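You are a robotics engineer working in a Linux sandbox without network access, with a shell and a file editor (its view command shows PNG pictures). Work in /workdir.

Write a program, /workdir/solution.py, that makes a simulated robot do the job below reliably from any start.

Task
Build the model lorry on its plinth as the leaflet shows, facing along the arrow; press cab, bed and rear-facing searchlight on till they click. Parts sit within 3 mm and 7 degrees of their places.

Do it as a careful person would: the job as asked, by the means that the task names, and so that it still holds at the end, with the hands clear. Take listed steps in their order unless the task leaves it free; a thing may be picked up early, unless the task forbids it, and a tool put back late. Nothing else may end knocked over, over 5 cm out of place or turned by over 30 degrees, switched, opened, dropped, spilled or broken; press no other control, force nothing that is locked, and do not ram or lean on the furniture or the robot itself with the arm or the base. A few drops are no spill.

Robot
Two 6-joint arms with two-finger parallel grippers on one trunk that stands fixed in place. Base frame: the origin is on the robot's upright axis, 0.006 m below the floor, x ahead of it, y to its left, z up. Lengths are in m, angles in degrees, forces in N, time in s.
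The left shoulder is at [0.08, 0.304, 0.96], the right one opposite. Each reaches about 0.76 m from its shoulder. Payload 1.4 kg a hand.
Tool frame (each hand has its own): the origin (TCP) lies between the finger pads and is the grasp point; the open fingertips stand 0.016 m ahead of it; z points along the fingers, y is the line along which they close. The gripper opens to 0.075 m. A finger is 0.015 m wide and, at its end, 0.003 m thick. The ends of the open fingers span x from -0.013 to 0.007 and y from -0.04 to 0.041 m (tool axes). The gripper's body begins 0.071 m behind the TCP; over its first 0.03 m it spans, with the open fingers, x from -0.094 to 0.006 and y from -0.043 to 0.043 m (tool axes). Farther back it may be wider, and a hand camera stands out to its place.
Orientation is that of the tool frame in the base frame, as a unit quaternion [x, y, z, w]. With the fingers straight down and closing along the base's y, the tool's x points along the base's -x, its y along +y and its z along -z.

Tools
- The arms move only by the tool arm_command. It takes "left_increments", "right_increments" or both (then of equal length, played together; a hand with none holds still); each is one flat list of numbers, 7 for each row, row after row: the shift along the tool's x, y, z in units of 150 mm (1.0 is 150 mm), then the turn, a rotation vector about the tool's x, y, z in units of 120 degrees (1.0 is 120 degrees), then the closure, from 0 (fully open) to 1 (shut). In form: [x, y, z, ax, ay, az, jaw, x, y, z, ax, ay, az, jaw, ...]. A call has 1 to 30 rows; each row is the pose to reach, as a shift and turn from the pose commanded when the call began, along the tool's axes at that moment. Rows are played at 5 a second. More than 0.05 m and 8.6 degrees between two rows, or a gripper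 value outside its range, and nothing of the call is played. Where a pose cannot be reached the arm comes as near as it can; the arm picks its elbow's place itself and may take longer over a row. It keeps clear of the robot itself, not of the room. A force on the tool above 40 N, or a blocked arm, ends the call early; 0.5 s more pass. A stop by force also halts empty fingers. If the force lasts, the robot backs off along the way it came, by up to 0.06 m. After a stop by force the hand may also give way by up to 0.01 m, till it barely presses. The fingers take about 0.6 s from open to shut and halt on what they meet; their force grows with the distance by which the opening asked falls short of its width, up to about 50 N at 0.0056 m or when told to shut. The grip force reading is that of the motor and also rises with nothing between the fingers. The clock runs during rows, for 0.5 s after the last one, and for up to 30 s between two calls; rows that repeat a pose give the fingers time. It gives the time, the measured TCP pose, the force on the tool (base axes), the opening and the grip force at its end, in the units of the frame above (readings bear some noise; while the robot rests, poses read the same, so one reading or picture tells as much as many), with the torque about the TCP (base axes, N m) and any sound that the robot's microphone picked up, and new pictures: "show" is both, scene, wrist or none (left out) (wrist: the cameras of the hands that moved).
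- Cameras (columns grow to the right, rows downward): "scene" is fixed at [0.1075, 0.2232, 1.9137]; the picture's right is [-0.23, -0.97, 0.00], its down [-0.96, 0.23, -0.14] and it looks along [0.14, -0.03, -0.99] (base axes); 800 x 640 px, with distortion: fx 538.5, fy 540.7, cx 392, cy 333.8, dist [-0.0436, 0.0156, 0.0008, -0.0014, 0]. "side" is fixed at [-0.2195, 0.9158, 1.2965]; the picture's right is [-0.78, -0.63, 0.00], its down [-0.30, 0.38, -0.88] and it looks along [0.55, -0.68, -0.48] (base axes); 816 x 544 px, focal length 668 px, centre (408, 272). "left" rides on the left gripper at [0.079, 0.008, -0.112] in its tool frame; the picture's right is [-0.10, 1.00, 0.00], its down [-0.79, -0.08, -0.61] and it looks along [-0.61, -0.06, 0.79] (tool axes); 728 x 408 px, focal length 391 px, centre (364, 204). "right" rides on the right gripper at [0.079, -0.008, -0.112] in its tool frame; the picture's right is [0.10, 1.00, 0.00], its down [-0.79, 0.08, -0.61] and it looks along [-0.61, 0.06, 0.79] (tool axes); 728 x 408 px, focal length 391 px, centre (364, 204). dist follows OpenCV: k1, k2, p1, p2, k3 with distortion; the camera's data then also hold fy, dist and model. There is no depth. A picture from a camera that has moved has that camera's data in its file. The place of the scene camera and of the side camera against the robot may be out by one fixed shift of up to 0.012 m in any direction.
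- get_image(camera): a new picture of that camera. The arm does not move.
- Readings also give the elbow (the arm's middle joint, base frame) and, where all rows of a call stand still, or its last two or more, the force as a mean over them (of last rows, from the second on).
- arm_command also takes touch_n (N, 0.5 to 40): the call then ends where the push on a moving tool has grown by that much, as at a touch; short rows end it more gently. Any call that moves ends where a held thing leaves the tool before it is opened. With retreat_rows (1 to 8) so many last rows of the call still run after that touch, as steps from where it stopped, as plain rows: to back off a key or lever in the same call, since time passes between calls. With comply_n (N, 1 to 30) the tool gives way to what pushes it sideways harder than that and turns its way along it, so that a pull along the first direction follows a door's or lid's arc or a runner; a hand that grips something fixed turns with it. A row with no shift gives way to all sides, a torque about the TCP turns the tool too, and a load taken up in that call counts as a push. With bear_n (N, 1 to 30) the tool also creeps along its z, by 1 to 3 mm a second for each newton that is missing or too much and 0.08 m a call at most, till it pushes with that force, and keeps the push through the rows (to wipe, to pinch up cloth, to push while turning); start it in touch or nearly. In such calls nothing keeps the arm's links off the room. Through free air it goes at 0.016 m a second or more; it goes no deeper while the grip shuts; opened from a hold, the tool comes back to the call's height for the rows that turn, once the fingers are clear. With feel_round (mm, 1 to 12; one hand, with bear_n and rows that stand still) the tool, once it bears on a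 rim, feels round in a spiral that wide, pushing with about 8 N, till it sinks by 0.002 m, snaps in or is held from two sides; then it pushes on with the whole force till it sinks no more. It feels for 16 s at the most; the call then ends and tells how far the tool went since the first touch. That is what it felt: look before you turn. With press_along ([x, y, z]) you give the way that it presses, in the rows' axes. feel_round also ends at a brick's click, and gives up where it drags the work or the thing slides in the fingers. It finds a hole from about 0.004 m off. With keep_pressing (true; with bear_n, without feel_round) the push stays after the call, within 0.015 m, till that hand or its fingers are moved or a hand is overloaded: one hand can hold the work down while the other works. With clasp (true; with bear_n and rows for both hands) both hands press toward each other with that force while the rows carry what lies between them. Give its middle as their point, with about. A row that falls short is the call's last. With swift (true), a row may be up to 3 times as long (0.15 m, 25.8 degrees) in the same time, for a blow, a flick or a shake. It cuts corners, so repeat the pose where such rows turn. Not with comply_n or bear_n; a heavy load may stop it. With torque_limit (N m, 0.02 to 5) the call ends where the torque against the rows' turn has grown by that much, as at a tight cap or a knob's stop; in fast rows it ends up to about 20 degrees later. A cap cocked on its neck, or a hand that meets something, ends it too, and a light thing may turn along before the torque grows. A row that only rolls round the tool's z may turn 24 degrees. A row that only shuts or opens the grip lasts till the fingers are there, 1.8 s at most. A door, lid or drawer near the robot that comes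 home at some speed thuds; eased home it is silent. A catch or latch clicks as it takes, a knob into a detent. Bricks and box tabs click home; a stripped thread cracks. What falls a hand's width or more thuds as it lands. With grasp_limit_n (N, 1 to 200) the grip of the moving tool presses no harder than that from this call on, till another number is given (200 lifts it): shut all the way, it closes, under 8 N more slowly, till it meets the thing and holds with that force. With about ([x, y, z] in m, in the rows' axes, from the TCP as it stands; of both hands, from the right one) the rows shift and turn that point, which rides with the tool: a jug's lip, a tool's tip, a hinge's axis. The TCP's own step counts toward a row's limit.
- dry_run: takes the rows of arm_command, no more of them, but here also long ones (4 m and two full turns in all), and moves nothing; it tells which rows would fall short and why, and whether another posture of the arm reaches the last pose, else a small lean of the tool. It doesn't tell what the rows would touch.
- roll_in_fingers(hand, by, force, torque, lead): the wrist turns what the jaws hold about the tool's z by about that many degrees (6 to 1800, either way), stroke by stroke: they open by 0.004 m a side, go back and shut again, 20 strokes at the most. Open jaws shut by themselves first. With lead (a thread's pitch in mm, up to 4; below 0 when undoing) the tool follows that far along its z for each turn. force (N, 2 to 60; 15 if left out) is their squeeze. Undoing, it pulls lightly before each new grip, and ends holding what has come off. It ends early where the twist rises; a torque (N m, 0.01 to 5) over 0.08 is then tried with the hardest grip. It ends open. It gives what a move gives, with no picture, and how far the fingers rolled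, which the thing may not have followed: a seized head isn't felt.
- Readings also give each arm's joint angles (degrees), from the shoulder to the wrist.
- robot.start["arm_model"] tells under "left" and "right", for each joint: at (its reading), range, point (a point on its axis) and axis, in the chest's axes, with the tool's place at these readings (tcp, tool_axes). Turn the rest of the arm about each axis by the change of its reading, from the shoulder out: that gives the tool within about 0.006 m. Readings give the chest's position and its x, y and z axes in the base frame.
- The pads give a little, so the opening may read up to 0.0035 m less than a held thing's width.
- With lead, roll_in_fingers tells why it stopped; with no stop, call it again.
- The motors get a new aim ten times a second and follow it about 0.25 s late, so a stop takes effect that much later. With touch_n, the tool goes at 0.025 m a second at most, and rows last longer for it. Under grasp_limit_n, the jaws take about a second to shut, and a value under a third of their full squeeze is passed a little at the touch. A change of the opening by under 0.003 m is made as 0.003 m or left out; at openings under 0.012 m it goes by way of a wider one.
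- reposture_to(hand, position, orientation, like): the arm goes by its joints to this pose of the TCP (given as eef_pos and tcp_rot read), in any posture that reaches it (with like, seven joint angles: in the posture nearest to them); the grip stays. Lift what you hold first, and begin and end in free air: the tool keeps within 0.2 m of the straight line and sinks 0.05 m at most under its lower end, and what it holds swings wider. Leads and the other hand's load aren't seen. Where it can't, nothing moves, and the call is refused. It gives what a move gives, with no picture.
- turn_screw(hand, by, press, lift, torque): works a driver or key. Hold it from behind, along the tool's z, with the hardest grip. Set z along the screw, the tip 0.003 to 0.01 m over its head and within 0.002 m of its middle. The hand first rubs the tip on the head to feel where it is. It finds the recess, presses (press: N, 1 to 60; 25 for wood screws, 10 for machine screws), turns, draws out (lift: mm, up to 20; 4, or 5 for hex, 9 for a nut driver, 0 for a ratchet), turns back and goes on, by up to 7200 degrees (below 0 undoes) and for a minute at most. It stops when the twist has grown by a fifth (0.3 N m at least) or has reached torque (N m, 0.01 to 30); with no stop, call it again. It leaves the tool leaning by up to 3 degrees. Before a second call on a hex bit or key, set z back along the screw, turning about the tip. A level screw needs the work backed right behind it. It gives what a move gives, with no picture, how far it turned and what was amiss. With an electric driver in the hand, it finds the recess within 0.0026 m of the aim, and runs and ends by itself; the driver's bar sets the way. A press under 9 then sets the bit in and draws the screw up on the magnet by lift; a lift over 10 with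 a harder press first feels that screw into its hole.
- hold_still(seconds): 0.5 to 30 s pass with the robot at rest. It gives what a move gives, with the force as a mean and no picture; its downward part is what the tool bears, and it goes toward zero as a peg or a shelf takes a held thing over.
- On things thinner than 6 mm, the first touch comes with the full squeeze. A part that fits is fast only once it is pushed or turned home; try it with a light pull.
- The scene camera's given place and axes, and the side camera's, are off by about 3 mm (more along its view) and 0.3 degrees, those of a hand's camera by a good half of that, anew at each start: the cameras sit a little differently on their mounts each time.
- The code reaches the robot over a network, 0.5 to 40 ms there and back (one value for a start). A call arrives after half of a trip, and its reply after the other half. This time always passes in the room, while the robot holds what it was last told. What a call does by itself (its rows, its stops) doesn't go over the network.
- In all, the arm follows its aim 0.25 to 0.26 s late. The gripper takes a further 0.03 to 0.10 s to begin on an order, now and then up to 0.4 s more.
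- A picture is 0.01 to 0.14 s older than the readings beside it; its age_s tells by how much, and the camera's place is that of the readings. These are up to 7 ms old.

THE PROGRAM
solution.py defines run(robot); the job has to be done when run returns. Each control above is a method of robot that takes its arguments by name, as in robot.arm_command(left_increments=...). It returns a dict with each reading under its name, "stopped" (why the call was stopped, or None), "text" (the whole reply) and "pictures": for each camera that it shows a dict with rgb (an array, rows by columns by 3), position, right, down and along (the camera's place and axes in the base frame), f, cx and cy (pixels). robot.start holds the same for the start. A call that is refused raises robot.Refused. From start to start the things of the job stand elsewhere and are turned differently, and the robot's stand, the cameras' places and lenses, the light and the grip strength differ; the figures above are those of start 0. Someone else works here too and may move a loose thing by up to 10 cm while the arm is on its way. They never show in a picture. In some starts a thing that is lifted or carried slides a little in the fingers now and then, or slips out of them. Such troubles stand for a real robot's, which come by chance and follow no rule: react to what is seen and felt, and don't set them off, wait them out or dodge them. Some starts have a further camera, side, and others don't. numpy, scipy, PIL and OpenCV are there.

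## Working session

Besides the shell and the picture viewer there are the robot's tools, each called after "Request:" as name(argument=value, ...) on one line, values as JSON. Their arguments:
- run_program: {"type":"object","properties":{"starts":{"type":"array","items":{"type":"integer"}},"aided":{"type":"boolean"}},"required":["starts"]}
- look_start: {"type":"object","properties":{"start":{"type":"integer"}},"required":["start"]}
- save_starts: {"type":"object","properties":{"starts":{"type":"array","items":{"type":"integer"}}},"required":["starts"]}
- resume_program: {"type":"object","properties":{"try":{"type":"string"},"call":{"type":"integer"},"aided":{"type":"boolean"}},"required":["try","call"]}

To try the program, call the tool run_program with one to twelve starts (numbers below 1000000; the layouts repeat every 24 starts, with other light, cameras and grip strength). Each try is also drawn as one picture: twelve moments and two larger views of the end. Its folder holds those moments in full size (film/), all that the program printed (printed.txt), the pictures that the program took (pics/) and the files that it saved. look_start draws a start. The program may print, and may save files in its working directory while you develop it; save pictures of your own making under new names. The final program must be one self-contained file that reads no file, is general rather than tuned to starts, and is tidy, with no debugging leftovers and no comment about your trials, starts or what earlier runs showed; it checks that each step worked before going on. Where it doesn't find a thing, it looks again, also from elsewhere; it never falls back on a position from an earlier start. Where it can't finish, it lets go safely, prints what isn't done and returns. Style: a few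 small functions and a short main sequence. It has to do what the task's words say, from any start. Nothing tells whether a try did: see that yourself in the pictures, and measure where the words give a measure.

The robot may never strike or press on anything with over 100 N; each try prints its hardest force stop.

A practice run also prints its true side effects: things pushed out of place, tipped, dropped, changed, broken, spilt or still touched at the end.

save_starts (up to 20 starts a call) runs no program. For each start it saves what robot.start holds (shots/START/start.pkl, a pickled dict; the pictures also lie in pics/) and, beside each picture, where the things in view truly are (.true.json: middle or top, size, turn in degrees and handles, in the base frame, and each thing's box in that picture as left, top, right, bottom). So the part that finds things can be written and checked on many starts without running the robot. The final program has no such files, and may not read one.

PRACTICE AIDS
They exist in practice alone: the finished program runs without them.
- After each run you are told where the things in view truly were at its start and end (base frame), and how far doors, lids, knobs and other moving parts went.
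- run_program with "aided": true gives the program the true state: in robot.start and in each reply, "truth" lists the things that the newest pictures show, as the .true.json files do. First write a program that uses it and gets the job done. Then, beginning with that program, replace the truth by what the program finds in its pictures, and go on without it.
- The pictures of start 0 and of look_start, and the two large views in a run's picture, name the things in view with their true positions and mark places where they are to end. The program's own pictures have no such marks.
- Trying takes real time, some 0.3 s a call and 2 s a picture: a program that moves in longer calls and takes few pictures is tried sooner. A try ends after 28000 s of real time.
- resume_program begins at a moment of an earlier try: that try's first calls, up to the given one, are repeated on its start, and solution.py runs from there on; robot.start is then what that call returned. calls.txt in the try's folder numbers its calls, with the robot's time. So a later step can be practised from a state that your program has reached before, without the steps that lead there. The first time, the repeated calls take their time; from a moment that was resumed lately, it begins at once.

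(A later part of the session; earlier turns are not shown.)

```bash
cd /workdir && cat src/f_bench.py src/h_look.py src/z_main.py tracer.py
```

```text
# ---------------------------------------------------------------- the bench

SIDE_BOARD, TAIL_BOARD = board("side board", 100), board("tail board", 67)
MODEL_ERROR = spread(0.12, 0.08)
ARM_DOUBT = spread(4, 0.7)
PLACE_DOUBT = spread((4, 4, 2), (2, 2, 5))


class Bench:
    """The robot and the things on its table."""

    def __init__(self, robot):
        self.robot, self.belief = robot, Belief()
        self.arms = [Arm(self.belief, robot, side) for side in ("left", "right")]
        self.overhead = Frame(self.belief, None, Picture(robot.start["pictures"]["scene"]).T, spread(7, 0.3))
        self.table = Frame(self.belief, None, shift(0, 0, 740), spread((0, 0, 12), 0))
        kinds = [plinth(), leaflet(), bottle(), chassis(), bed(), block(), cab(), spare(), *[axle()] * 3, bonnet(),
                 radiator(), searchlight(), SIDE_BOARD, SIDE_BOARD, TAIL_BOARD]
        self.things = [Thing(self.belief, kind) for kind in kinds]
        self.ground = None
        for board_, y in zip(self.things[-3:], (-36, 0, 36)):
            board_.attach(self["slotted block"], shift(0, y, 22), spread((1, 0.5, 0.3), (3, 0.3, 0.5)))

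    def all(self, name):
        return [thing for thing in self.things if thing.name == name]

    def __getitem__(self, name):
        return self.all(name)[0]

    def other(self, arm):
        return self.arms[arm is self.arms[0]]

    def on(self, frame):
        return [thing for thing in self.things if thing.parent is frame]

    def on_table(self, thing):
        return thing.parent is self.table and thing.corners[:, 2].min() < self.table.T[2, 3] + 6

    def bodies(self, without=()):
        things = [(thing.shape, thing.T) for thing in self.things if thing.parent and thing not in without]
        return things + [(STAND, SAME)] + [body for arm in self.arms if arm not in without for body in arm.bodies()]

    def snap(self, arm=None):
        name = arm.side if arm else "scene"
        data = self.robot.get_image(camera=name)["pictures"][name]
        trace("snap", self, name)
        return Picture(data, arm.camera if arm else self.overhead)

    def group(self, thing):
        """The shapes to look for, which include what sits fast on the thing, and all other bodies."""
        riders = self.on(thing) if thing.name in ("slotted block", "chassis") else []
        return [(thing.shape, SAME)] + [(t.shape, t.local) for t in riders], self.bodies([thing] + riders)

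    def see(self, picture, thing, doubts=None, least=0.42):
        """Measures a thing near where it is expected, or as far off as the doubts in some frames allow.

        Returns whether it is there, or None where too little of it would show.
        """
        (members, others), doubts = self.group(thing), doubts or {thing: PLACE_DOUBT}
        H, cov = self.belief.relative(thing, picture.frame)
        fit = Fit(picture, members, thing.T, cov + 4 * MODEL_ERROR, others)
        step = between(thing.T, fit.T)
        surprised = step @ fit.prior @ step > 18
        if fit.count >= 60 and (surprised or fit.score < 0.75):
            wide = cov + sum(H[:, frame.slot] @ doubt @ H[:, frame.slot].T for frame, doubt in doubts.items())
            other = Fit(picture, members, thing.T, wide + 4 * MODEL_ERROR, others)
            if other.score > max(fit.score + (-0.02 if surprised else 0.04 + 10 / fit.count), least + 15 / fit.count):
                fit, cov = other, wide
                for frame, doubt in doubts.items():
                    frame.loosen(doubt)
                trace("doubted")
        trace("see", picture, thing, fit, (members, others))
        if fit.count >= 30 and fit.score >= least:
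            ray = 0.004 * np.r_[thing.centre - picture.eye, 0, 0, 0]
            noise = MODEL_ERROR + np.outer(ray, ray) + 0.003 * np.diag(cov.diagonal())
            self.belief.absorb(H, fit.info, np.linalg.solve(fit.cov, between(thing.T, fit.T)), noise)
            return True
        return False if fit.count >= 60 else None

    def find(self, picture, thing, rests, least, around=(500, 0), reach=(440, 800)):
        """Searches the table, or the part of it around a point, for a thing that lies in one of these ways."""
        search = (LeafletSearch if thing.name == "leaflet" else Search)(picture, *self.group(thing))
        size = thing.shape.hull.radius
        step = max(5, size / 14)
        x, y = (np.arange(*both(half, middle), step) for half, middle in zip(np.ones(2) * reach, around))
        grid = np.stack(np.meshgrid(x, y, [self.table.T[2, 3]]), -1)
        spots = grid.reshape(-1, 3)
        possible = np.ones(len(spots), bool) if self.ground is None else (self.ground[:, :2] @ spots[:, :2].T + self.ground[:, 2:]).max(0) < 110
        for spot in thing.missed_at[-2:] if picture.frame is self.overhead else ():
            possible &= norm((spots - spot)[:, :2], axis=1) > 30
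        _, explained, visible = search.at(search.sight(spots + apply(rests[0], thing.shape.hull.centre)).reshape(3, len(grid), -1))
        spots = spots[possible & (visible & (explained < 0.85)).ravel() | (size > 200)]
        guesses = [search.climb(T, lying(step, 9), 100) for rest in rests if len(spots) for T in search.sweep(rest, spots, 12)]
        guesses = [search.polish(T) for T, _ in sorted(guesses, key=lambda guess: -guess[1])[:4 + len(rests)]]
        T, score = max(guesses, key=lambda guess: guess[1], default=(SAME, 0))
        trace("find", picture, thing, T, score, guesses)
        if score >= least:
            thing.attach(self.table, T, lying(200, 20))
            H, _ = self.belief.relative(thing, picture.frame)
            self.belief.absorb(H, np.linalg.inv(spread((2, 2, 300), (30, 30, 3))), np.zeros(6), MODEL_ERROR)
        return score >= least


# ---------------------------------------------------------------- moving about and looking

def travel(bench, arm, joints, margin=18):
    if np.abs(joints - arm.joints).max() > 0.01:
        arm.follow(route(bench, arm, joints, margin)[::-2][::-1])


def park(bench, arm, swing=105, margin=25):
    joints = np.radians([swing * arm.outward, -15, 115, 72, 0, 0])
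    if np.abs(joints - arm.joints).max() > 0.1:
        travel(bench, arm, joints, margin)


def survey(bench):
    """Checks from overhead that the loose things are still in their places, and finds those that are not."""
    first = bench.ground is None
    for arm in bench.arms:
        park(bench, arm, margin=50 if first else 25)
    picture = bench.snap()
    for thing in bench.things[0 if first else 3:]:
        if not thing.parent:
            bench.find(picture, thing, thing.kind.rests[:1 if first else None], 0.2)
    for thing in bench.things[3:]:
        if bench.on_table(thing):
            score = Search(picture, *bench.group(thing)).climb(thing.T, lying(4, 3), 60)[1]
            if score < 0.1:
                trace("gone", thing.name, score)
                bench.find(picture, thing, [thing.rest], 0.2 + max(score, 0))


def look_at(bench, points, distance, margin=20, without=(), unlike=()):
    """Takes a picture of the points with the nearer hand's camera; returns that arm and the picture."""
    arm = min(bench.arms, key=lambda arm: norm(arm.base - points.mean(0)))
    park(bench, bench.other(arm))
    arm.open_to(WIDEST)
    postures = viewpoints(bench, arm, points, distance, lambda ahead: 6 * np.abs(ahead[:, 2] + 0.8), margin, without, unlike)
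    if not len(postures):
        raise Trouble("no hand gets a view")
    travel(bench, arm, postures[0], margin)
    return arm, bench.snap(arm)


def hunt(bench, thing):
    """Looks for a lost thing with the hands' cameras, from where it was last known outward."""
    spots = np.array(list(itertools.product(range(280, 800, 190), range(-570, 600, 190), [1])))
    spots = sorted(spots[(bench.ground @ spots.T).max(0) < 90, :2], key=lambda spot: norm(spot - thing.centre[:2]))
    for spot in spots:
        with contextlib.suppress(Trouble):
            _, picture = look_at(bench, np.array([[*spot, bench.table.T[2, 3]]]), 300, 75)
            if bench.find(picture, thing, thing.kind.rests, 0.3, spot, 130):
                return
    raise Trouble(f"the {thing.name} is not to be found")


def inspect(bench, thing):
    """Measures a thing with a hand's camera, and returns that arm."""
    target, used = thing.parent if thing.parent is bench["slotted block"] else thing, []
    if not target.parent:
        hunt(bench, target)
    turned_either_way = target is bench["slotted block"] and not bench.on(target)
    for _ in range(2):
        points = apply(target.T, skin_of(target.kind)[::4])
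        arm, picture = look_at(bench, points, 190 + target.shape.hull.radius / 2, without=[target], unlike=used)
        used.append(arm.joints)
        for rests, least, reach in (([target.rest], 0.3, 30), (target.kind.rests, 0.17, 70)):
            found = turned_either_way or not bench.on_table(target) or bench.find(picture, target, rests, least, points.mean(0), reach)
            if found and all(bench.see(picture, each) for each in dict.fromkeys((target, thing))):
                return arm
    missing = thing if target is thing or (found and bench.see(picture, target)) else target
    missing.missed_at.append(points.mean(0))
    if missing is target or len(missing.missed_at) > 2:
        missing.lose()
    raise Trouble(f"the {missing.name} is not where it was")


def blur(bench, picture, things, pivot):
    """How uncertain a picture would leave the poses of things against one another, as a step about the pivot."""
    cov = 0
    for thing in things:
        members, others = bench.group(thing)
        edges = Edges(picture, members, thing.T, others, 250)
        J = edges.motion @ lever(thing.T[:3, 3] - pivot)
        cov += np.linalg.inv((J.T * edges.worth ** 2) @ J + np.linalg.inv(spread(1.5, 0.5)))
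    return cov


def post_watcher(bench, arm, tool, things, pivot):
    """Brings the other hand's camera to where it adds most to the arm's own view from a tool pose; returns who looks."""
    other = bench.other(arm)
    with arm.imagined_at(tool):
        own = arm.lens.taken_from(arm.camera.T)
        known, ray = np.linalg.inv(blur(bench, own, things, pivot)), (pivot - own.eye) / norm(pivot - own.eye)
        postures = viewpoints(bench, other, apply(things[0].T, skin_of(things[0].kind)[::3]), 175 + things[0].shape.hull.radius / 2,
                              lambda ahead: 4 * np.abs(ahead[:, 2] + 0.55) + 3 * np.abs(ahead @ ray), 30, things[:1])[:20]
        views = [other.lens.taken_from(T @ other.camera.local) for T in link_poses(other.base, postures)[-1]]
        left = [np.linalg.inv(known + np.linalg.inv(blur(bench, view, things, pivot))).diagonal() @ (1, 1, 0.3, 0, 0, 900) * (1 + 0.05 * rank)
                for rank, view in enumerate(views)]
    for posture in postures[np.argsort(left)]:
        if clearance(bench, other, posture[None], WIDEST)[0] > 22:
            other.open_to(WIDEST)
            travel(bench, other, posture, 22)
            return [arm, other]
    return [arm]


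def calibrate(bench, arm):
    """Learns the arm's errors by looking at the plinth in postures that differ from one another."""
    base, used = bench["plinth"], []
    for distance in (330, 280, 240, 240, 240, 280, 280, 280):
        margin = 55 if len(used) < 2 else 30
        postures = viewpoints(bench, arm, apply(base.T, skin_of(base.kind)[::20] * (1, 1, 0)), distance,
                              lambda ahead: 3 * np.abs(ahead[:, 2] + 0.8), margin, unlike=used)
        travel(bench, arm, postures[0], margin)
        if bench.see(bench.snap(arm), base, {arm: 2 * ARM_DOUBT}, 0.65):
            used.append(arm.joints)
        if len(used) == 5:
            break
    trace("calibrated", arm.side, np.degrees(arm.errors[:6]), arm.errors[12:] * DEG, bench.table.T[2, 3], base.T[:3, 3])


def get_ready(bench):
    """Finds the things, and learns the errors of both arms."""
    survey(bench)
    if not bench["plinth"].parent:
        raise Trouble("the plinth is not to be found")
    corners = np.concatenate([thing.corners for thing in bench.on(bench.table)])
    bench.ground = ConvexHull(corners[:, :2]).equations
    for arm in bench.arms:
        calibrate(bench, arm)
        park(bench, arm)
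    return True


def run(robot):
    bench = Bench(robot)
    if persist(bench, get_ready, tries=3):
        seats = leaflet_steps(bench)
        clear_plinth(bench, seats)
        build(bench, seats)
        undone = [seat.name for seat in seats if not seat.done]
    else:
        undone = ["the whole lorry"]
    clear_hands(bench)
    print("Not done: " + ", ".join(undone) if undone else "The lorry is built.")
import pickle,os,time,traceback
np.set_printoptions(precision=1,suppress=True,linewidth=200)
class _D: log=None; n=0; b=None; t0=time.time(); calls=0; sim=0; moves=[]
DEG=np.array([1,1,1,57.3,57.3,57.3])
def _w(*a): print('%4d %4d'%(_D.calls,time.time()-_D.t0),*a,file=_D.log,flush=True)
def _ov(p,bodies,others,label):
    pts,n,c=outline(p,list(bodies),list(others),most=400); uv=p.project(pts); H,W=p.rgb.shape[:2]
    if not len(uv): return
    x0,y0=np.maximum(uv.min(0)-25,0).astype(int); x1,y1=np.minimum(uv.max(0)+25,[W,H]).astype(int); s=min(400/(x1-x0),300/(y1-y0))
    im=cv2.resize(np.clip(np.maximum(p.rgb[y0:y1,x0:x1,::-1],0)**.8*215,0,255).astype(np.uint8),None,fx=s,fy=s,interpolation=cv2.INTER_CUBIC)
    for u,v in (uv-[x0,y0]+.5)*s-.5: cv2.circle(im,(int(round(u*8)),int(round(v*8))),3,(0,0,255),-1,cv2.LINE_AA,3)
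    im=im[::-1,::-1].copy(); cv2.putText(im,label,(2,14),0,.5,(255,0,0),2); _D.n+=1; cv2.imwrite('ov/%04d_%03d.jpg'%(_D.calls,_D.n),im)
def state(b):
    F=b.belief.frames
    return dict(cov=b.belief.cov,frames=[(F.index(f.parent) if f.parent else None,f.local) for f in F],ground=b.ground,
      arms=[{k:v for k,v in a.__dict__.items() if isinstance(v,(np.ndarray,float,int,list))} for a in b.arms])
def trace(k,*a):
    if k=='see':
        p,t,f,o=a; _w('  see',getattr(p.frame.parent,'side','scene')[0],t.name,'%.2f'%f.score,int(f.count),between(t.T,f.T)*DEG); _ov(p,[(s,f.T@L) for s,L in o[0]],o[1],'%d %s %.2f'%(_D.calls,t.name,f.score))
    elif k=='find':
        p,t,T,s,g=a; _w('  find',getattr(p.frame.parent,'side','scene')[0],t.name,' '.join('%.2f'%x for x in sorted([x[1] for x in g])[::-1][:3]),T[:3,3],T[2,:3]); _ov(p,[(t.shape,T)],[],'%d F %s %.2f'%(_D.calls,t.name,s))
    elif k=='snap': _D.b=a[0]; pickle.dump((a[1],state(a[0])),open('ov/%04d.pkl'%_D.calls,'wb'))
    elif k=='plan': _w('PLAN',a[0].name,'%.1f'%a[1],[(h[0].side[0],h[1].width,round(np.degrees(np.arccos(np.clip(-(T@h[1].tool)[2,2],-1,1))))) for h,T in a[2]])
    elif k=='note': r=a[0]; _D.moves.append((_D.calls,r.side,r.read,r.aim,np.r_[a[1][r.side+'_wrist_force'],a[1][r.side+'_torque']],r.bias,r.friction,r.gap))
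    elif k=='settle': _w('    settle',a[0])
    elif k=='data': _D.moves.append(a)
    else: _w(k,*[round(float(x),2) if isinstance(x,(float,np.floating)) else x for x in a])
class _R:
    def __init__(s,r): s.r=r; s.start=r.start; s.Refused=r.Refused
    def __getattr__(s,n):
        def f(**k):
            if n=='dry_run':
                r=s.r.dry_run(**k)
                if 'every row' not in r['text']: _w('  !! dry',r['text'][:200])
                return r
            if _D.calls>=1700: raise RuntimeError('call cap')
            _D.calls+=1; r=getattr(s.r,n)(**k); _D.last=r
            if n!='get_image':
                x=[l for l in r['text'].split('\n') if not l.startswith(('time','left_','right_','chest')) and 'joints allow' not in l]
                if x: _w('  !!',' / '.join(x)[:300])
            return r
        return f
_run=run
def run(robot):
    os.makedirs('ov',exist_ok=True); _D.log=open('log.txt','w')
    try: _run(_R(robot))
    except Exception: _w(traceback.format_exc()); print(traceback.format_exc().split('\n')[-2])
    _w('END cpu',round(time.process_time())); pickle.dump(_D.moves,open('data.pkl','wb'))
```

```bash
cd /workdir && cat src/i_work.py
```

```text
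# ---------------------------------------------------------------- handling the parts

PADS = np.array([-1, 0, 10])
SLIDE = spread((4, 0.1, 4), (0.5, 8, 0.4))
SEARCH_OFFSETS = [(0, 0), (0, 0), (0, 0.9), (0, -0.9), (0.9, 0), (-0.9, 0), (0, 0)]


class Seat:
    """Where a part belongs on its carrier, and how it gets there.

    It enters `depth` above its place, by an opening of half length `span` that lies `foot` above its own
    origin, and has to be aimed within about `within` along and across the carrier. Next to a close neighbour
    it comes down ahead (`aside` 1) or behind (-1). One that has to click may be pressed on at `button`.
    """

    def __init__(self, name, carrier, local, depth, span, foot=0.0, within=(0.55, 0.55), aside=0, button=None, part=None):
        self.name, self.carrier, self.local, self.depth, self.span = name, carrier, local, depth, span
        self.foot, self.within, self.aside, self.button = foot, within, aside, button
        self.part, self.clicked, self.earlier = part, False, []

    @property
    def T(self):
        return self.carrier.T @ self.local

    @property
    def miss(self):
        """The step from the seat to its part, in the carrier's axes."""
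        return between(self.local, inv(self.carrier.T) @ self.part.like(self.T))

    def holds(self, mm, degrees, sideways=0):
        """Whether the part is this near, with more leeway sideways; till it has clicked, it rests a little higher."""
        miss = self.miss
        high = miss[2] - np.clip(miss[2], 0, 3) * bool(self.button and not self.clicked)
        return norm(miss[:2]) < mm + sideways and abs(high) < mm and np.degrees(norm(miss[3:])) < degrees

    @property
    def filled(self):
        return self.part.parent is self.carrier and self.holds(20, 15)

    @property
    def done(self):
        return self.filled and (self.clicked or not self.button)

    def outlook(self, bench):
        """What each hold will cost at the pick and at the seat, once the parts before this one are on."""
        with supposing({seat.part: (seat.carrier, seat.local) for seat in self.earlier}):
            last = grip_costs(bench, self.part, self.T @ self.part.kind.twins, holds_of(bench, self.part))[0]
            return pick_costs(bench, self.part)[0], last

    def effort(self, first, last):
        """The cost of the easiest way here; a board does not stand by itself for a change of grip."""
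        return np.minimum((first + last).min(-1), first.min(-1) + last.min() + (np.inf if "board" in self.name else 10))


def leaflet_steps(bench):
    base, frame, bed_ = bench["plinth"], bench["chassis"], bench["bed"]
    seats = [*[Seat("axle", base, shift(x, 0, 21), 1.5, 30, -21, (0.6, 0.6)) for x in (AXLES[0], AXLES[2], AXLES[1])],
             Seat("chassis", base, shift(0, 0, 40.4), 12, 80, -25, (0.7, 0.7)),
             Seat("bonnet", frame, shift(75.9), 8.1, 20),
             Seat("radiator", frame, shift(107.4), 8.1, 20, aside=1),
             Seat("cab", frame, shift(28.3), 8.1, 20, aside=-1, button=(0, 0, 66)),
             Seat("bed", frame, shift(-58), 8.1, 30, aside=-1, button=(-2, 0, 16.1)),
             Seat("spare wheel", bed_, shift(-18.55, 0, 23.1), 18.4, 3, -7),
             *[Seat("side board", bed_, shift(2.85, y, 30.1), 16, 50, -14, (0.9, 0.6), aside=-1) for y in both(40.25)],
             Seat("tail board", bed_, shift(-54, 0, 30.1) @ turn(Z, 90), 16, 33, -14, (0.6, 0.9)),
             Seat("searchlight", bed_, shift(23.65, 0, 32), 8.3, 12, button=(0, 0, 59))]
    for k, seat in enumerate(seats):
        seat.earlier = seats[:k]
        left = [thing for thing in bench.all(seat.name) if all(thing is not other.part for other in seats)]
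        seat.part = min(left, key=lambda thing: norm(thing.centre - apply(base.T, seat.local[:3, 3])))
    return seats


def table_seat(bench, part, T):
    return Seat(part.name, bench.table, inv(bench.table.T) @ T, 0, 40, within=(4, 4), part=part)


def backward(tool):
    """Directions in which open fingers can leave a part."""
    return [-(tool @ turn(Y, angle))[:3, 2] for angle in (0, 30, -30)]


def tolerance(mm, degrees, axes=SAME):
    return np.linalg.inv(np.sqrt(spread(mm, degrees))) @ np.kron(np.eye(2), axes[:3, :3].T)


def about_pads(part, cov):
    """The uncertainty of a held part that may move so much about the finger pads."""
    carry = lever(part.local[:3, 3] - PADS)
    return carry @ cov @ carry.T


def see_held(bench, arm, part, picture):
    """Measures how a part sits in the fingers."""
    if arm.gap < 1:
        raise Trouble(f"the {part.name} slipped out")
    part.loosen(about_pads(part, spread((0.15, 0.02, 0.15), (0.05, 0.4, 0.05))))
    return bench.see(picture, part, {part: about_pads(part, SLIDE)})


def pick(bench, part, move):
    """Brings the open fingers round a part, watching it on the way, and lifts it."""
    arm, hold = move.arm, inv(part.T) @ move.start @ move.grip.tool
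    park(bench, bench.other(arm))
    arm.opening = roomy_opening(bench, arm, part.T @ hold, move.grip.opening)
    arm.open_to(arm.opening)
    outside = way_out(bench, arm, part.T @ hold, backward(part.T @ hold))
    travel(bench, arm, joints_for(arm.base, outside))
    for goal, mm in ((inv(part.T) @ outside, (3, 2, 5)), (hold, (2, 1.5, 2)), (hold, (1.8, 1.2, 1.8))):
        picture, before = bench.snap(arm), part.T
        if part.parent is bench["slotted block"]:
            bench.see(picture, part.parent)
        if bench.see(picture, part, least=0.3) is False or apart(before, part.T)[0] > 10:
            raise Trouble(f"the {part.name} is not where it was")
        if apart(arm.T, part.T @ goal)[0] > 8:
            arm.glide(part.T @ goal, 6)
        arm.settle(part.T @ goal, tolerance(mm, (2, 2.5, 2), arm.T), 10)
    if apart(arm.T, part.T @ hold)[0] > 7:
        raise Trouble(f"the fingers do not get round the {part.name}")
    arm.opening = move.grip.opening
    arm.open_to(move.grip.width + 3)
    arm.open_to(0)
    trace("gripped", arm.gap, move.grip.width, between(hold, inv(part.T) @ arm.T) * DEG)
    if not -4 < arm.gap - move.grip.width < 3:
        raise Trouble(f"the grip on the {part.name} failed")
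    planned = move.grip.tool @ shift(*PADS)
    slid = between(SAME, inv(planned) @ inv(part.like(arm.T @ inv(move.grip.tool))) @ arm.T @ shift(*PADS)) * (1, 0, 1, 0, 1, 0)
    part.attach(arm, arm.T @ shift(*PADS) @ inv(planned @ nudged(SAME, slid)), 0)
    part.loosen(about_pads(part, spread((0.6, 0.15, 0.6), (0.3, 1.2, 0.25))))
    arm.glide(way_out(bench, arm, arm.T, [Z]), 5)
    see_held(bench, arm, part, bench.snap(arm))


def see_carrier(bench, arm, seat, picture):
    """Measures what a part is to sit on; the lorry has a little play on its plinth."""
    if seat.carrier is bench.table:
        return None
    doubts = {arm: 2 * ARM_DOUBT}
    if seat.carrier in (bench["chassis"], bench["bed"]):
        play = spread((0.3, 0.25, 0.02), (0.02, 0.02, 0.12))
        bench["chassis"].loosen(play)
        doubts[bench["chassis"]] = 50 * play
    return bench.see(picture, seat.carrier, doubts)


def measure(bench, eyes, seat):
    """Sees the held part and its carrier together, with the camera of its own hand and of the one that watches."""
    part, holder = seat.part, seat.part.parent
    for arm in eyes:
        picture = bench.snap(arm)
        if arm is holder:
            see_held(bench, arm, part, picture)
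        see_carrier(bench, arm, seat, picture)
        if arm is not holder:
            bench.see(picture, part, {part: about_pads(part, SLIDE) / 2, holder: ARM_DOUBT})


def hover(arm, seat, tool, height=3.5, laxity=1):
    """Settles above the seat's entry, on the arc by which the shoulder will lower the part."""
    entry = shift(0, 0, seat.depth) @ tool
    foot = seat.T[:3, 3] + (seat.depth + seat.foot) * Z
    arc = arm.jacobian(arm.joints, foot)[:3, 1]
    shear = np.eye(6)
    shear[:2, 2] = -arc[:2] / arc[2]
    tilt, within = min(2.2, 90 / seat.part.shape.hull.radius), np.multiply(seat.within, laxity)
    weights = tolerance((*within, 2.2), (tilt, tilt, np.degrees(within.min() / seat.span)), seat.carrier.T)
    return arm.settle(shift(*height * arc / arc[2]) @ entry, weights @ shear @ lever(foot - entry[:3, 3]))


def push(force, sway=0.0):
    """Forces that grow to a downward push and then sway round."""
    rising = [(0, 0, -force * k / 4) for k in (0, 0.5, 1, 2, 3, 4)]
    circling = [(sway * np.cos(a), sway * np.sin(a), -force) for a in np.arange(8 if sway else 0) * np.pi / 4]
    return np.array(rising + circling + rising[-1:])


def lower(arm, seat, tool):
    """Lowers the hovering part, shakes it where it catches, and pushes it lightly once it has entered."""
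    trace("hover", seat.miss * DEG)
    arm.sink(seat.miss[2] - seat.depth + 3.5)
    for _ in range(3):
        if seat.miss[2] > seat.depth + 1:
            arm.sink(4)
    trace("sunk", seat.miss * DEG)
    if seat.miss[2] > max(seat.depth - 2.5, 1):
        arm.sink(5, 24 if seat.depth > 2 else 0)
        trace("shaken", seat.miss * DEG)
    for force in (5, 7):
        if 1.5 < seat.miss[2] < seat.depth - 0.5:
            arm.bear(tool, push(force, 1.5))
            trace("bore", seat.miss * DEG)


def insert(bench, arm, seat, end):
    """Carries the part over its seat and lowers it in, anew where it lands on the rim; returns the arms that look on."""
    part, eyes = seat.part, [arm]
    end = min(part.kind.twins, key=lambda twin: apart(seat.T @ twin, end)[1])

    def tool(x=0.0, y=0.0, z=0.0):
        return shift(*seat.carrier.T[:3, :3] @ (x, y, z)) @ seat.T @ end @ inv(part.local)

    travel(bench, arm, joints_for(arm.base, way_out(bench, arm, tool(8 * seat.aside, 0, seat.depth), [Z])))
    if seat.depth:
        eyes = post_watcher(bench, arm, tool(z=seat.depth + 4), [part, seat.carrier], apply(seat.T, (seat.depth + seat.foot) * Z))
    measure(bench, eyes, seat)
    if seat.aside:
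        arm.glide(tool(8 * seat.aside, 0, seat.depth + 8), 5)
        measure(bench, eyes, seat)
        hover(arm, seat, tool(3 * seat.aside), 5, 2)
    for attempt, (x, y) in enumerate(SEARCH_OFFSETS):
        if attempt or not seat.aside:
            arm.glide(tool(seat.aside, 0, seat.depth + 7), 5)
        for _ in range(4):
            measure(bench, eyes, seat)
            if not hover(arm, seat, tool(x + 0.3 * seat.aside, y)):
                break
        clicks = arm.clicks
        lower(arm, seat, tool())
        measure(bench, eyes, seat)
        trace("LOWERED", part.name, attempt, seat.miss * DEG)
        if seat.button and arm.clicks == clicks and (seat.holds(2.5, 6) or norm(seat.miss[:2]) < 1.3) and not press(arm, 30):
            arm.relax()
            measure(bench, eyes, seat)
            trace("UNCLICKED", seat.miss * DEG)
        seat.clicked = bool(seat.button) and arm.clicks > clicks
        if seat.clicked or (seat.holds(2.5, 6) if seat.depth else seat.miss[2] < 3):
            return eyes
    raise Trouble(f"the {part.name} does not go in")


def press(arm, most):
    """Pushes down harder and harder, as far as the wrist can, till a click is heard."""
    before, start = arm.clicks, arm.T
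    most = min(most, 0.27 / np.abs(arm.jacobian(arm.joints, arm.T[:3, 3])[2] / STIFFNESS).max())
    for low, high in itertools.pairwise(np.linspace(4, most, 7)):
        arm.bear(shift(0, 0, -0.5) @ arm.T, np.linspace(low, high, 4)[:, None] * -Z)
        trace("pressed", high, between(start, arm.T) * DEG, _D.last[arm.side + "_wrist_force"])
        if arm.clicks > before or apart(start, arm.T)[0] > 9:
            break
    return arm.clicks > before


def press_with_fingertips(bench, seat):
    """Presses on a part that sits in its seat but has not clicked."""
    arm, touch = plan_touch(bench, seat.T @ shift(*seat.button))
    touch = inv(seat.T) @ touch
    park(bench, bench.other(arm))
    arm.opening = 0
    arm.open_to(0)
    travel(bench, arm, joints_for(arm.base, way_out(bench, arm, seat.T @ touch, [Z])))
    for height in (None, 6, 6):
        picture = bench.snap(arm)
        see_carrier(bench, arm, seat, picture)
        bench.see(picture, seat.part, {arm: ARM_DOUBT})
        goal = shift(0, 0, height or (arm.T - seat.T @ touch)[2, 3]) @ seat.T @ touch
        if apart(arm.T, goal)[0] > 8:
            arm.glide(goal, 5)
        arm.settle(goal, tolerance((1.2, 1.2, 2.5), 4))
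    arm.bear(seat.T @ touch, push(4))
    seat.clicked = press(arm, 36)
    withdraw(bench, arm)


def withdraw(bench, arm):
    """Opens the fingers as far as they were before the grip and takes the hand clear."""
    arm.relax()
    arm.open_to(min(arm.gap + 4, arm.opening))
    arm.open_to(arm.opening and roomy_opening(bench, arm, arm.T, arm.opening))
    arm.glide(way_out(bench, arm, arm.T, backward(arm.T) + [Z]), 5)


def let_go(bench, arm, part):
    arm.relax()
    part.attach(bench.table, part.T, spread(1, 2))
    withdraw(bench, arm)


def check(bench, eyes, seat):
    """Looks whether the part sits in its seat, and if so makes it one with its carrier."""
    part, seen = seat.part, []
    for arm in eyes:
        picture = bench.snap(arm)
        seen.append([see_carrier(bench, arm, seat, picture), bench.see(picture, part, {part: PLACE_DOUBT + spread((0, 0, 5), 3)})])
    trace("PLACED", part.name, seen, "lorry", (bench["chassis"].parent is bench["plinth"]) and between(SAME, bench["chassis"].local)[[0, 1, 5]] * (1, 1, 57.3), seat.miss * DEG)
    if seat.clicked or (any(map(all, seen)) and seat.holds(2.7, 6.5, 1.5 * (seat.depth > 2))):
        snug = seat.carrier is bench["chassis"] or seat.button
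        part.attach(seat.carrier, seat.T if snug else part.T, spread(0.2, 0.3))


def set_aside(bench, arm, part):
    """Puts a held part down: a board in its slot, anything else on bare table."""
    hold = arm, Grip(inv(part.local), arm.gap, 0)
    arm.glide(way_out(bench, arm, arm.T, [Z]), 5)
    park(bench, bench.other(arm))
    if part in bench.things[-3:]:
        slot = shift(0, 36 * (bench.things[-3:].index(part) - 1), 22)
        seats = [Seat(part.name, bench["slotted block"], slot, 9.3, 30, -14, (3, 0.7), part=part)]
    else:
        seats = [table_seat(bench, part, T) for T, cost in zip(*free_places(bench, part)) if cost < 4]
    places = np.array([seat.T for seat in seats]).reshape(-1, 1, 4, 4) @ part.kind.twins
    (cost,), (end,) = grip_costs(bench, part, places.reshape(-1, 4, 4), [hold])
    if not np.isfinite(cost):
        raise Trouble(f"no place to put the {part.name} down")
    insert(bench, arm, min(seats, key=lambda seat: min(sum(apart(seat.T @ twin, end)) for twin in part.kind.twins)), end)
    let_go(bench, arm, part)


def free_hands(bench):
    """After a mishap, empties the hands and takes them clear of things."""
    for arm in bench.arms:
        for part in bench.on(arm):
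            arm.relax()
            if arm.gap < 1:
                part.lose()
            else:
                set_aside(bench, arm, part)
        if clearance(bench, arm, arm.joints[None], arm.gap)[0] < 10:
            withdraw(bench, arm)


def carry_over(bench, thing, move):
    """Moves a thing from one place on the table to another."""
    thing.home = thing.home or table_seat(bench, thing, thing.T)
    pick(bench, thing, move)
    insert(bench, move.arm, table_seat(bench, thing, move.end), move.end)
    let_go(bench, move.arm, thing)


def bring(bench, seat):
    """Moves the part into its seat, or to where it can be gripped better."""
    move = plan(bench, seat.part, seat.T)
    if not move.final or seat.carrier is bench.table:
        return carry_over(bench, seat.part, move)
    pick(bench, seat.part, move)
    eyes = insert(bench, move.arm, seat, move.end)
    let_go(bench, move.arm, seat.part)
    check(bench, eyes, seat)
    park(bench, bench.other(move.arm))


def advance(bench, seat):
    """Does whatever comes next for a seat, going by where its part is seen; returns whether the seat is done."""
    if not seat.filled:
        survey(bench)
        arm = inspect(bench, seat.part)
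        if seat.depth and seat.holds(12, 20):
            check(bench, [arm], seat)
    if not seat.filled:
        bring(bench, seat)
    if seat.filled and not seat.done:
        press_with_fingertips(bench, seat)
    return seat.done


def awkward(bench, thing, seats):
    """Whether the block stands where its boards are hard to fit from, or a part where the lorry will hem it in."""
    if thing is bench["slotted block"]:
        return any(seat.effort(*seat.outlook(bench)) > 21 for seat in seats)
    return seats[0].outlook(bench)[0].min() > pick_costs(bench, thing)[0].min() + 6


def make_handy(bench, thing, seats):
    """Moves a thing to a better place on the table, if it needs one to go on to these seats."""
    survey(bench)
    inspect(bench, thing)
    move = awkward(bench, thing, seats) and plan_shift(bench, thing, seats)
    if move:
        carry_over(bench, thing, move)
    return True


def persist(bench, step, *details, tries=8):
    """Repeats a step, through mishaps, till it reports success; returns whether it did."""
    for arm in bench.arms:
        arm.caution, arm.mishaps = 1, []
    for _ in range(tries):
        try:
            free_hands(bench)
            if step(bench, *details):
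                return True
        except (Trouble, bench.robot.Refused) as trouble:
            trace("TROUBLE", trouble)
            print(f"Setback: {trouble}")
            for arm in bench.arms:
                arm.mishaps.append(arm.T)
    return False


def clear_plinth(bench, seats):
    """Sees to the parts that lie close to the plinth while they are still easy to reach."""
    base = bench["plinth"]
    for seat in seats[4:]:
        if seat.part.parent is bench.table and base.shape.hull.box_distance(apply(inv(base.T), seat.part.corners)).min() < 60:
            persist(bench, make_handy, seat.part, [seat], tries=3)


def build(bench, seats):
    """Mounts the parts in their order, as far as that works; the boards' block ends where it stood."""
    block_, boards = bench["slotted block"], [seat for seat in seats if "board" in seat.name]
    for seat in seats:
        if seat is boards[0]:
            persist(bench, make_handy, block_, boards, tries=3)
        if not persist(bench, advance, seat):
            break
    if block_.home and not persist(bench, advance, block_.home, tries=4):
        print("Not done: putting the slotted block back")


def clear_hands(bench):
    """Leaves both hands empty and away from the table."""
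    if not persist(bench, lambda _: True, tries=3):
        for arm in bench.arms:
            for part in bench.on(arm):
                with contextlib.suppress(Trouble, bench.robot.Refused):
                    arm.glide(shift(0, 0, -drop_height(bench, part)) @ arm.T, 5)
                with contextlib.suppress(Trouble, bench.robot.Refused):
                    let_go(bench, arm, part)
    for arm in bench.arms:
        persist(bench, park, arm, tries=2)


def drop_height(bench, part):
    """How far a held part is above whatever lies under it."""
    drops = np.arange(0, 400, 2)
    poses = np.array([shift(0, 0, -drop) @ part.T for drop in drops])
    gaps = least_gaps([(skin_of(part.kind), poses, 0)], bench.bodies([part, *bench.on(part), *bench.arms]), bench.table.T[2, 3], 5)
    return drops[(gaps < 0.5).argmax()]
```

```bash
cd /workdir && cat src/g_plan.py
```

```text
# ---------------------------------------------------------------- planning

FINGER_SKINS = [(Shape(f.solids[:2]).skin(6), Shape(f.solids[2:]).skin(16)) for f in FINGERS]
HAND_SKINS = [Shape([solid]).skin(20) for solid in HAND.solids]
LIMB_SKINS = {k: shape.skin(40) for k, shape in LIMBS.items()}
LIMB_SKINS[1] = LIMB_SKINS[1][LIMB_SKINS[1][:, 2] > 150]
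GAZES = np.array([turn(Z, yaw) @ turn(Y, 90 + down) @ turn(Z, roll) for yaw, down, roll
                  in itertools.product(range(0, 360, 15), range(15, 86, 10), (0, 120, 150, 180, 210, 240))])


def hand_pieces(tools, gaps):
    """The hand as (points, poses, padding) pieces."""
    pieces = [(points, tools, 4) for points in HAND_SKINS]
    for (tip, root), s in zip(FINGER_SKINS, (1, -1)):
        poses = tools.copy()
        poses[:, :3, 3] += s * np.reshape(gaps, (-1, 1)) / 2 * tools[:, :3, 1]
        pieces += [(tip, poses, 0), (root, poses, 2)]
    return pieces


def least_gaps(pieces, obstacles, floor, enough):
    """For each pose, how near the pieces come to the obstacles and the floor, up to `enough`."""
    least = np.full(len(pieces[0][1]), float(enough))
    obstacles = [(shape, inv(T)) for shape, T in obstacles]
    for points, poses, padding in pieces:
        middle = (points.min(0) + points.max(0)) / 2
        middles, radius = poses[:, :3] @ np.r_[middle, 1], norm(points - middle, axis=1).max() + padding
        least = np.minimum(least, (poses[:, 2, :3] @ points.T).min(1) + poses[:, 2, 3] - floor - padding)
        for shape, back in obstacles:
            near = shape.hull.box_distance(apply(back, middles)) - radius < np.where(least > -8, least, -np.inf)
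            if near.any():
                local = back @ poses[near]
                there = points @ local[:, :3, :3].transpose(0, 2, 1) + local[:, None, :3, 3]
                least[near] = np.minimum(least[near], shape.distance(there, least[near, None] + padding).min(1) - padding)
    return least


def clearance(bench, arm, joints, gaps, without=(), enough=30):
    """How far the arm, with what it holds, stays from everything else in each posture."""
    links = link_poses(arm.base, joints)
    held = [each for thing in bench.on(arm) if thing not in without for each in (thing, *bench.on(thing))]
    pieces = hand_pieces(links[-1], gaps) + [(points, links[k], 10) for k, points in LIMB_SKINS.items()]
    pieces += [(skin_of(thing.kind), links[-1] @ inv(arm.T) @ thing.T, 0) for thing in held]
    room = least_gaps(pieces, bench.bodies([arm, *held, *without]), bench.table.T[2, 3], enough)
    near = (links[-1][:, 0, 3] < 340) & (room > 0)
    if near.any():
        as_read = link_poses(arm.base, joints[near] - arm.misreading(joints[near], -1, 1)[0])[-1]
        pieces = hand_pieces(as_read, np.broadcast_to(gaps, near.shape)[near])
        room[near] = np.minimum(room[near], least_gaps(pieces, [(STAND, SAME)], -np.inf, enough + 8) - 8)
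    return room


def roomy_opening(bench, arm, tool, least):
    """The opening, from `least` upward, that leaves the fingers most room at a tool pose, as long as each step gains."""
    gaps = np.minimum(least + np.arange(0, 21, 4), WIDEST)
    tools = np.array([tool] * len(gaps))
    fingers = least_gaps(hand_pieces(tools, gaps)[len(HAND_SKINS):], bench.bodies(bench.arms), -np.inf, 14)
    room = clearance(bench, arm, joints_for(arm.base, tools), gaps, enough=5)
    return gaps[np.cumprod((np.diff(fingers) > 0.8) & (room[1:] > room[0] - 0.3)).sum()]


@functools.cache
def skin_of(kind):
    return kind.shape.skin(10)


@functools.cache
def grips_of(kind):
    """The grips in which the hand touches the part with its pads alone."""
    tools, widths = np.array([g.tool for g in kind.grips]), np.array([g.width for g in kind.grips])
    room = np.min([least_gaps(hand_pieces(tools, widths + more), [(kind.shape, SAME)], -np.inf, 3) for more in (6, 13)], 0)
    return [Grip(g.tool, g.width, g.cost + 3 - r) for g, r in zip(kind.grips, room) if r > 0.9]


def strain(arm, tools):
    """A cost that grows toward the ends of the joints' ranges and is infinite beyond."""
    room = arm.room(joints_for(arm.base, tools)) - arm.caution * np.array([3, 4, 14, 2, 3, 4])
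    return np.where(room > 0, (6, 6, 24, 6, 6, 6) / (np.abs(room) + (2, 2, 5, 2, 2, 2)), np.inf).sum(-1)


def grip_strain(arm, tools):
    """The strain of working at these poses, with room to lift and to draw back, plus costs for leaning and for past mishaps."""
    cost = (np.degrees(np.arccos(np.clip(-tools[..., 2, 2], -1, 1))) / 30) ** 2
    cost[cost > 8] = np.inf
    some = np.isfinite(cost)
    cost[some] += np.max([strain(arm, T) for T in (tools[some], shift(0, 0, 25) @ tools[some], tools[some] @ shift(0, 0, -25))], 0)
    for T in arm.mishaps:
        cost[some] += 5 * np.exp(-(((tools[some] - T) * (2.5, 2.5, 2.5, 0.015)) ** 2).sum((1, 2)))
    return cost


def grip_costs(bench, thing, places, holds):
    """For each (arm, grip), the least cost of holding the thing at one of these places, and which place that is."""
    costs = np.full((len(holds), len(places)), np.inf)
    for arm in bench.arms:
        rows = np.array([k for k, hold in enumerate(holds) if hold[0] is arm], int)
        if len(rows):
            tools = places @ np.array([holds[k][1].tool for k in rows])[:, None]
            cost = grip_strain(arm, tools)
            some = np.isfinite(cost) & (cost <= cost.min(1, keepdims=True) + 4)
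            gaps = np.array([holds[k][1].opening for k in rows])[np.nonzero(some)[0]]
            room = np.min([clearance(bench, arm, joints_for(arm.base, tools[some] @ shift(0, 0, -back)), gaps, [thing, *bench.arms], 15)
                           for back in (0, 25)], 0)
            cost[some] += np.where(room > 0.9, 8 / np.maximum(room, 0.9), np.inf)
            costs[rows] = np.where(some, cost, np.inf) + [[holds[k][1].cost] for k in rows]
    return costs.min(1), places[costs.argmin(1)]


def free_places(bench, thing):
    """Poses in which the thing could stand on bare table for a while, and a cost for the unsteady or cramped ones."""
    random, rests = np.random.default_rng(0), []
    for rest in thing.kind.rests:
        extent = np.ptp(apply(rest, thing.shape.hull.points), axis=0)
        if extent[2] < 4 * extent[:2].min() and (rest is thing.kind.rests[0] or np.abs(rest[2, :3]).max() > 0.9999):
            rests.append((rest, 0.3 * (extent[2] / extent[:2].min()) ** 2))
    turned = np.array([turn(Z, yaw) @ rest for yaw in range(0, 360, 5) for rest, _ in rests])
    places, costs = np.resize(turned, (20000, 4, 4)), np.resize([cost for _, cost in rests], 20000)
    places[:, :3, 3] += random.uniform((200, -600, 0), (680, 600, 0), (len(places), 3)) + bench.table.T[2, 3] * Z
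    inside = random.permutation(np.nonzero((bench.ground @ places[:, [0, 1, 3], 3].T).max(0) < -20)[0])
    places, costs = places[inside], costs[inside]
    points = np.concatenate([apply(local, shape.skin(25)) for shape, local in bench.group(thing)[0]])
    room = least_gaps([(points, places, 0)], bench.bodies([thing, *bench.on(thing), *bench.arms]), -np.inf, 60)
    free = np.nonzero(room > 16)[0][:max(300, 250000 // len(thing.kind.twins) // len(grips_of(thing.kind)))]
    corners = (places[free] @ np.c_[points, np.ones(len(points))].T)[:, [0, 1, 3]]
    overhang = np.maximum((bench.ground @ corners).max((1, 2)), 0)
    return places[free], costs[free] + 30 / room[free] + (overhang / 15) ** 2 + norm(places[free, :3, 3] - thing.centre, axis=1) / 400


def rough_costs(bench, thing, places):
    """Like grip_costs for every place and hold, but with the table as the only obstacle."""
    grips = grips_of(thing.kind)
    costs = np.full((len(places), len(bench.arms), len(grips)), np.inf)
    _, examples, rest = np.unique(places[:, 2].round(3), axis=0, return_index=True, return_inverse=True)
    for twin in thing.kind.twins:
        tools = twin @ np.array([grip.tool for grip in grips])
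        pieces = hand_pieces((places[examples, None] @ tools).reshape(-1, 4, 4), [grip.opening for grip in grips] * len(examples))
        room = least_gaps(pieces, [], bench.table.T[2, 3], 15).reshape(len(examples), -1)[rest.ravel()]
        p, g = np.nonzero(room > 0.9)
        for k, arm in enumerate(bench.arms):
            costs[p, k, g] = np.minimum(costs[p, k, g], grip_strain(arm, places[p] @ tools[g]) + 8 / room[p, g])
    return (costs + [grip.cost + 0.3 for grip in grips]).reshape(len(places), costs.shape[1] * len(grips))


class Move:
    """An arm takes a thing that lies at `start` in a grip and brings it to `end`."""

    def __init__(self, hold, start, end, final):
        (self.arm, self.grip), self.start, self.end, self.final = hold, start, end, final


def holds_of(bench, thing):
    return list(itertools.product(bench.arms, grips_of(thing.kind)))


def pick_costs(bench, thing):
    """Like grip_costs where the thing is now; a board can rock in its slot to suit the fingers."""
    twins, holds = thing.kind.twins, holds_of(bench, thing)
    costs, starts = grip_costs(bench, thing, thing.T @ twins, holds)
    for rock in (-12, -8, -4, 4, 8, 12) if thing.parent is bench["slotted block"] else ():
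        cost, rocked = grip_costs(bench, thing, thing.T @ shift(0, 0, -9) @ turn(X, rock) @ shift(0, 0, 9) @ twins, holds)
        better = cost + abs(rock) / 2 < costs
        costs[better], starts[better] = cost[better] + abs(rock) / 2, rocked[better]
    return costs, starts


def plan(bench, thing, goal, regrip_cost=4):
    """The first move on the easiest way to the goal, which may set the thing down to change grip or hand."""
    twins, holds = thing.kind.twins, holds_of(bench, thing)
    (first, starts), (last, ends) = pick_costs(bench, thing), grip_costs(bench, thing, goal @ twins, holds)
    direct = (first + last).argmin()
    bound = first[direct] + last[direct]
    if bound > first.min() + last.min() + regrip_cost + 4:
        places, stay = free_places(bench, thing)
        costs = rough_costs(bench, thing, places)
        checked = {}
        while len(places) and len(checked) < 150:
            total, stops = cheapest_chain(first, costs, stay + regrip_cost, last)
            if total >= bound:
                break
            if all(stop in checked for stop in stops):
                trace("plan", thing, total, [(holds[k], places[p]) for p, k in stops])
                return Move(holds[stops[0][1]], starts[stops[0][1]], checked[stops[0]], False)
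            for p, k in set(stops) - set(checked):
                (costs[p, k],), (checked[p, k],) = grip_costs(bench, thing, places[p] @ twins, [holds[k]])
    if not np.isfinite(bound):
        for arm in bench.arms:
            arm.caution *= 0.75
        raise Trouble(f"no way to bring the {thing.name} to its place")
    trace("plan", thing, bound, [(holds[direct], ends[direct])])
    return Move(holds[direct], starts[direct], ends[direct], True)


def plan_shift(bench, thing, seats):
    """The move to bare table from where the thing, or what it carries, will best go to these seats; None if none helps."""
    holds, (first, starts), (places, stay) = holds_of(bench, thing), pick_costs(bench, thing), free_places(bench, thing)
    guess = stay + (first + rough_costs(bench, thing, places)).min(1)
    for seat in seats:
        guess += seat.effort(rough_costs(bench, seat.part, places @ inv(thing.T) @ seat.part.T), seat.outlook(bench)[1])
    best = np.inf, None
    for rank, p in enumerate(np.argsort(guess)[:min(np.isfinite(guess).sum(), 150)]):
        if best[0] < guess[p] + rank / 5:
            break
        costs, ends = grip_costs(bench, thing, places[p] @ thing.kind.twins, holds)
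        k = (first + costs).argmin()
        with supposing({thing: (bench.table, inv(bench.table.T) @ places[p])}):
            total = first[k] + costs[k] + stay[p] + sum(seat.effort(*seat.outlook(bench)) for seat in seats)
        if total < best[0]:
            best = total, Move(holds[k], starts[k], ends[k], False)
    trace("SHIFT", thing.name, best[0], rank if np.isfinite(guess).any() else None)
    return best[1]


def plan_touch(bench, spot):
    """The arm and the tool pose in which shut fingertips best press down on the origin of the spot."""
    tip, choices = np.array(list(itertools.product((-7, 5), (-3, 3), [16]))), []
    for lean, yaw in itertools.product(range(-40, 41, 10), range(0, 360, 30)):
        tool = turn(X, lean) @ turn(Y, 180) @ turn(Z, yaw)
        ends = apply(tool, tip)
        choices.append((spot @ shift(*-ends[ends[:, 2] < ends[:, 2].min() + 0.5].mean(0)) @ tool, 2 * abs(np.sin(np.radians(yaw)))))
    tools, costs = np.array([tool for tool, _ in choices]), []
    for arm in bench.arms:
        room = clearance(bench, arm, joints_for(arm.base, shift(0, 0, 6) @ tools), 0, bench.arms, 6)
        costs.append(grip_strain(arm, tools) + [cost for _, cost in choices] + np.where(room > 1.5, 30 / np.maximum(room, 1), np.inf))
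    side, best = np.unravel_index(np.argmin(costs), np.shape(costs))
    if not np.isfinite(costs[side][best]):
        raise Trouble("no hand reaches the place to press")
    return bench.arms[side], tools[best]


def cheapest_chain(first, costs, stay, last):
    """The cheapest way by one to three places, and the (place, hold) pairs at which it sets down and takes up."""
    best, holding, steps = (np.inf, []), first, []
    for _ in range(3):
        arriving = holding + costs
        leaving = (arriving.min(1) + stay)[:, None] + costs
        holding = leaving.min(0)
        steps.append((arriving.argmin(1), leaving.argmin(0)))
        hold, stops = (holding + last).argmin(), []
        for arrived_with, left_from in steps[::-1]:
            place = left_from[hold]
            stops = [(place, arrived_with[place]), (place, hold)] + stops
            hold = arrived_with[place]
        best = min(best, ((holding + last).min(), stops))
    return best


def route(bench, arm, goal, margin=18):
    """Joint angles along a clear way to the goal; near its ends it may be as tight as they are."""
    start = arm.joints
    tight = np.minimum(clearance(bench, arm, np.array([start, goal]), arm.gap), margin) - 1.5
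    random, best = np.random.default_rng(0), (-np.inf, None)
    for attempt in range(70):
        rise = min(attempt, 4) * 40 if attempt < 5 else random.uniform(20, 200)
        vias = []
        for end, other in ((start, goal), (goal, start)):
            aside = random.normal(size=3) * (attempt >= 5) * min(4 * attempt, 70)
            via = joints_for(arm.base, shift(*aside[:2], rise) @ link_poses(arm.base, end)[-1])
            via += (other - end) * random.uniform(0, 0.6, 6) * (random.random(6) < 0.3 * (attempt >= 12))
            vias.append(np.clip(via, LIMITS[0] + (0.1, 0.1, 0.3, 0.1, 0.1, 0.1), LIMITS[1] - 0.07) if attempt else end)
        corners = [start, *vias, goal]
        path = np.concatenate([np.linspace(a, b, int(np.abs((b - a) * (1, 1, 1, 0.7, 0.6, 0.45)).max() / 0.04) + 2)[1:]
                               for a, b in zip(corners, corners[1:])])
        places = link_poses(arm.base, np.r_[[start], path])[-1][:, :3, 3]
        wanted = np.min([t + 0.15 * norm(places[1:] - end, axis=1) for t, end in zip(tight, places[[0, -1]])], 0)
        slack = (clearance(bench, arm, path, arm.gap, enough=margin) - np.minimum(wanted, margin)).min()
        best = max(best, (slack, path), key=lambda pair: pair[0])
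        if best[0] >= -0.005 * margin * attempt:
            return best[1]
    raise Trouble(f"no clear way for the {arm.side} arm")


def way_out(bench, arm, tool, ways):
    """The nearest pose on one of the straight ways from the tool pose at which the arm has room to travel."""
    best, lengths = (-np.inf, tool), np.arange(0, 80, 5)
    for rank, way in enumerate(ways):
        tools = np.array([shift(*way * length) @ tool for length in lengths])
        joints = joints_for(arm.base, tools)
        room = clearance(bench, arm, joints, arm.gap, enough=14)
        in_reach = (arm.room(joints) > (0, 0, 8, 0, 0, 0)).all(1)
        fine = np.cumprod((in_reach & (room > min(room[0], 3) - 1)) | ((lengths <= 15) & (rank == 0)))
        worth = np.where(fine, room - 0.02 * np.abs(lengths - 25) - rank, -np.inf)
        best = max(best, (worth.max(), tools[worth.argmax()]), key=lambda pair: pair[0])
    return best[1]


def viewpoints(bench, arm, points, distance, prefer, margin=20, without=(), unlike=()):
    """Postures, best first, from which the hand's camera sees the points; `prefer` gives a cost for each direction of view."""
    target, mount = points.mean(0), arm.camera.local
    tools = np.concatenate([shift(*target) @ GAZES @ shift(0, 0, -distance * k) @ turn(Y, 25) @ shift(*-mount[:3, 3]) for k in (1, 1.25, 1.5, 1.75)])
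    cost = np.concatenate([prefer(GAZES[:, :3, 2]) + k for k in (0, 1.5, 3, 4.5)]) + strain(arm, tools)
    joints, order = joints_for(arm.base, tools), np.zeros(0, int)
    cost += 0.4 * np.abs(joints - arm.joints).max(1) + tools[:, 2, 2] + sum(12 * np.exp(-norm(joints - other, axis=1)) for other in unlike)
    for some in np.array_split(np.argsort(cost)[:np.isfinite(cost).sum()], 10):
        if len(order) < 40 and len(some):
            order = np.r_[order, some[clearance(bench, arm, joints[some], arm.gap, enough=margin) >= margin]][:40]
    others = bench.bodies([arm, *without])
    for k in order:
        eye = (tools[k] @ mount)[:3, 3]
        reach = norm(points - eye, axis=1)
        cost[k] += 6 * np.mean(cast(others, eye, (points - eye) / reach[:, None])[0] < reach - 3)
    return joints[order[np.argsort(cost[order])]]
```

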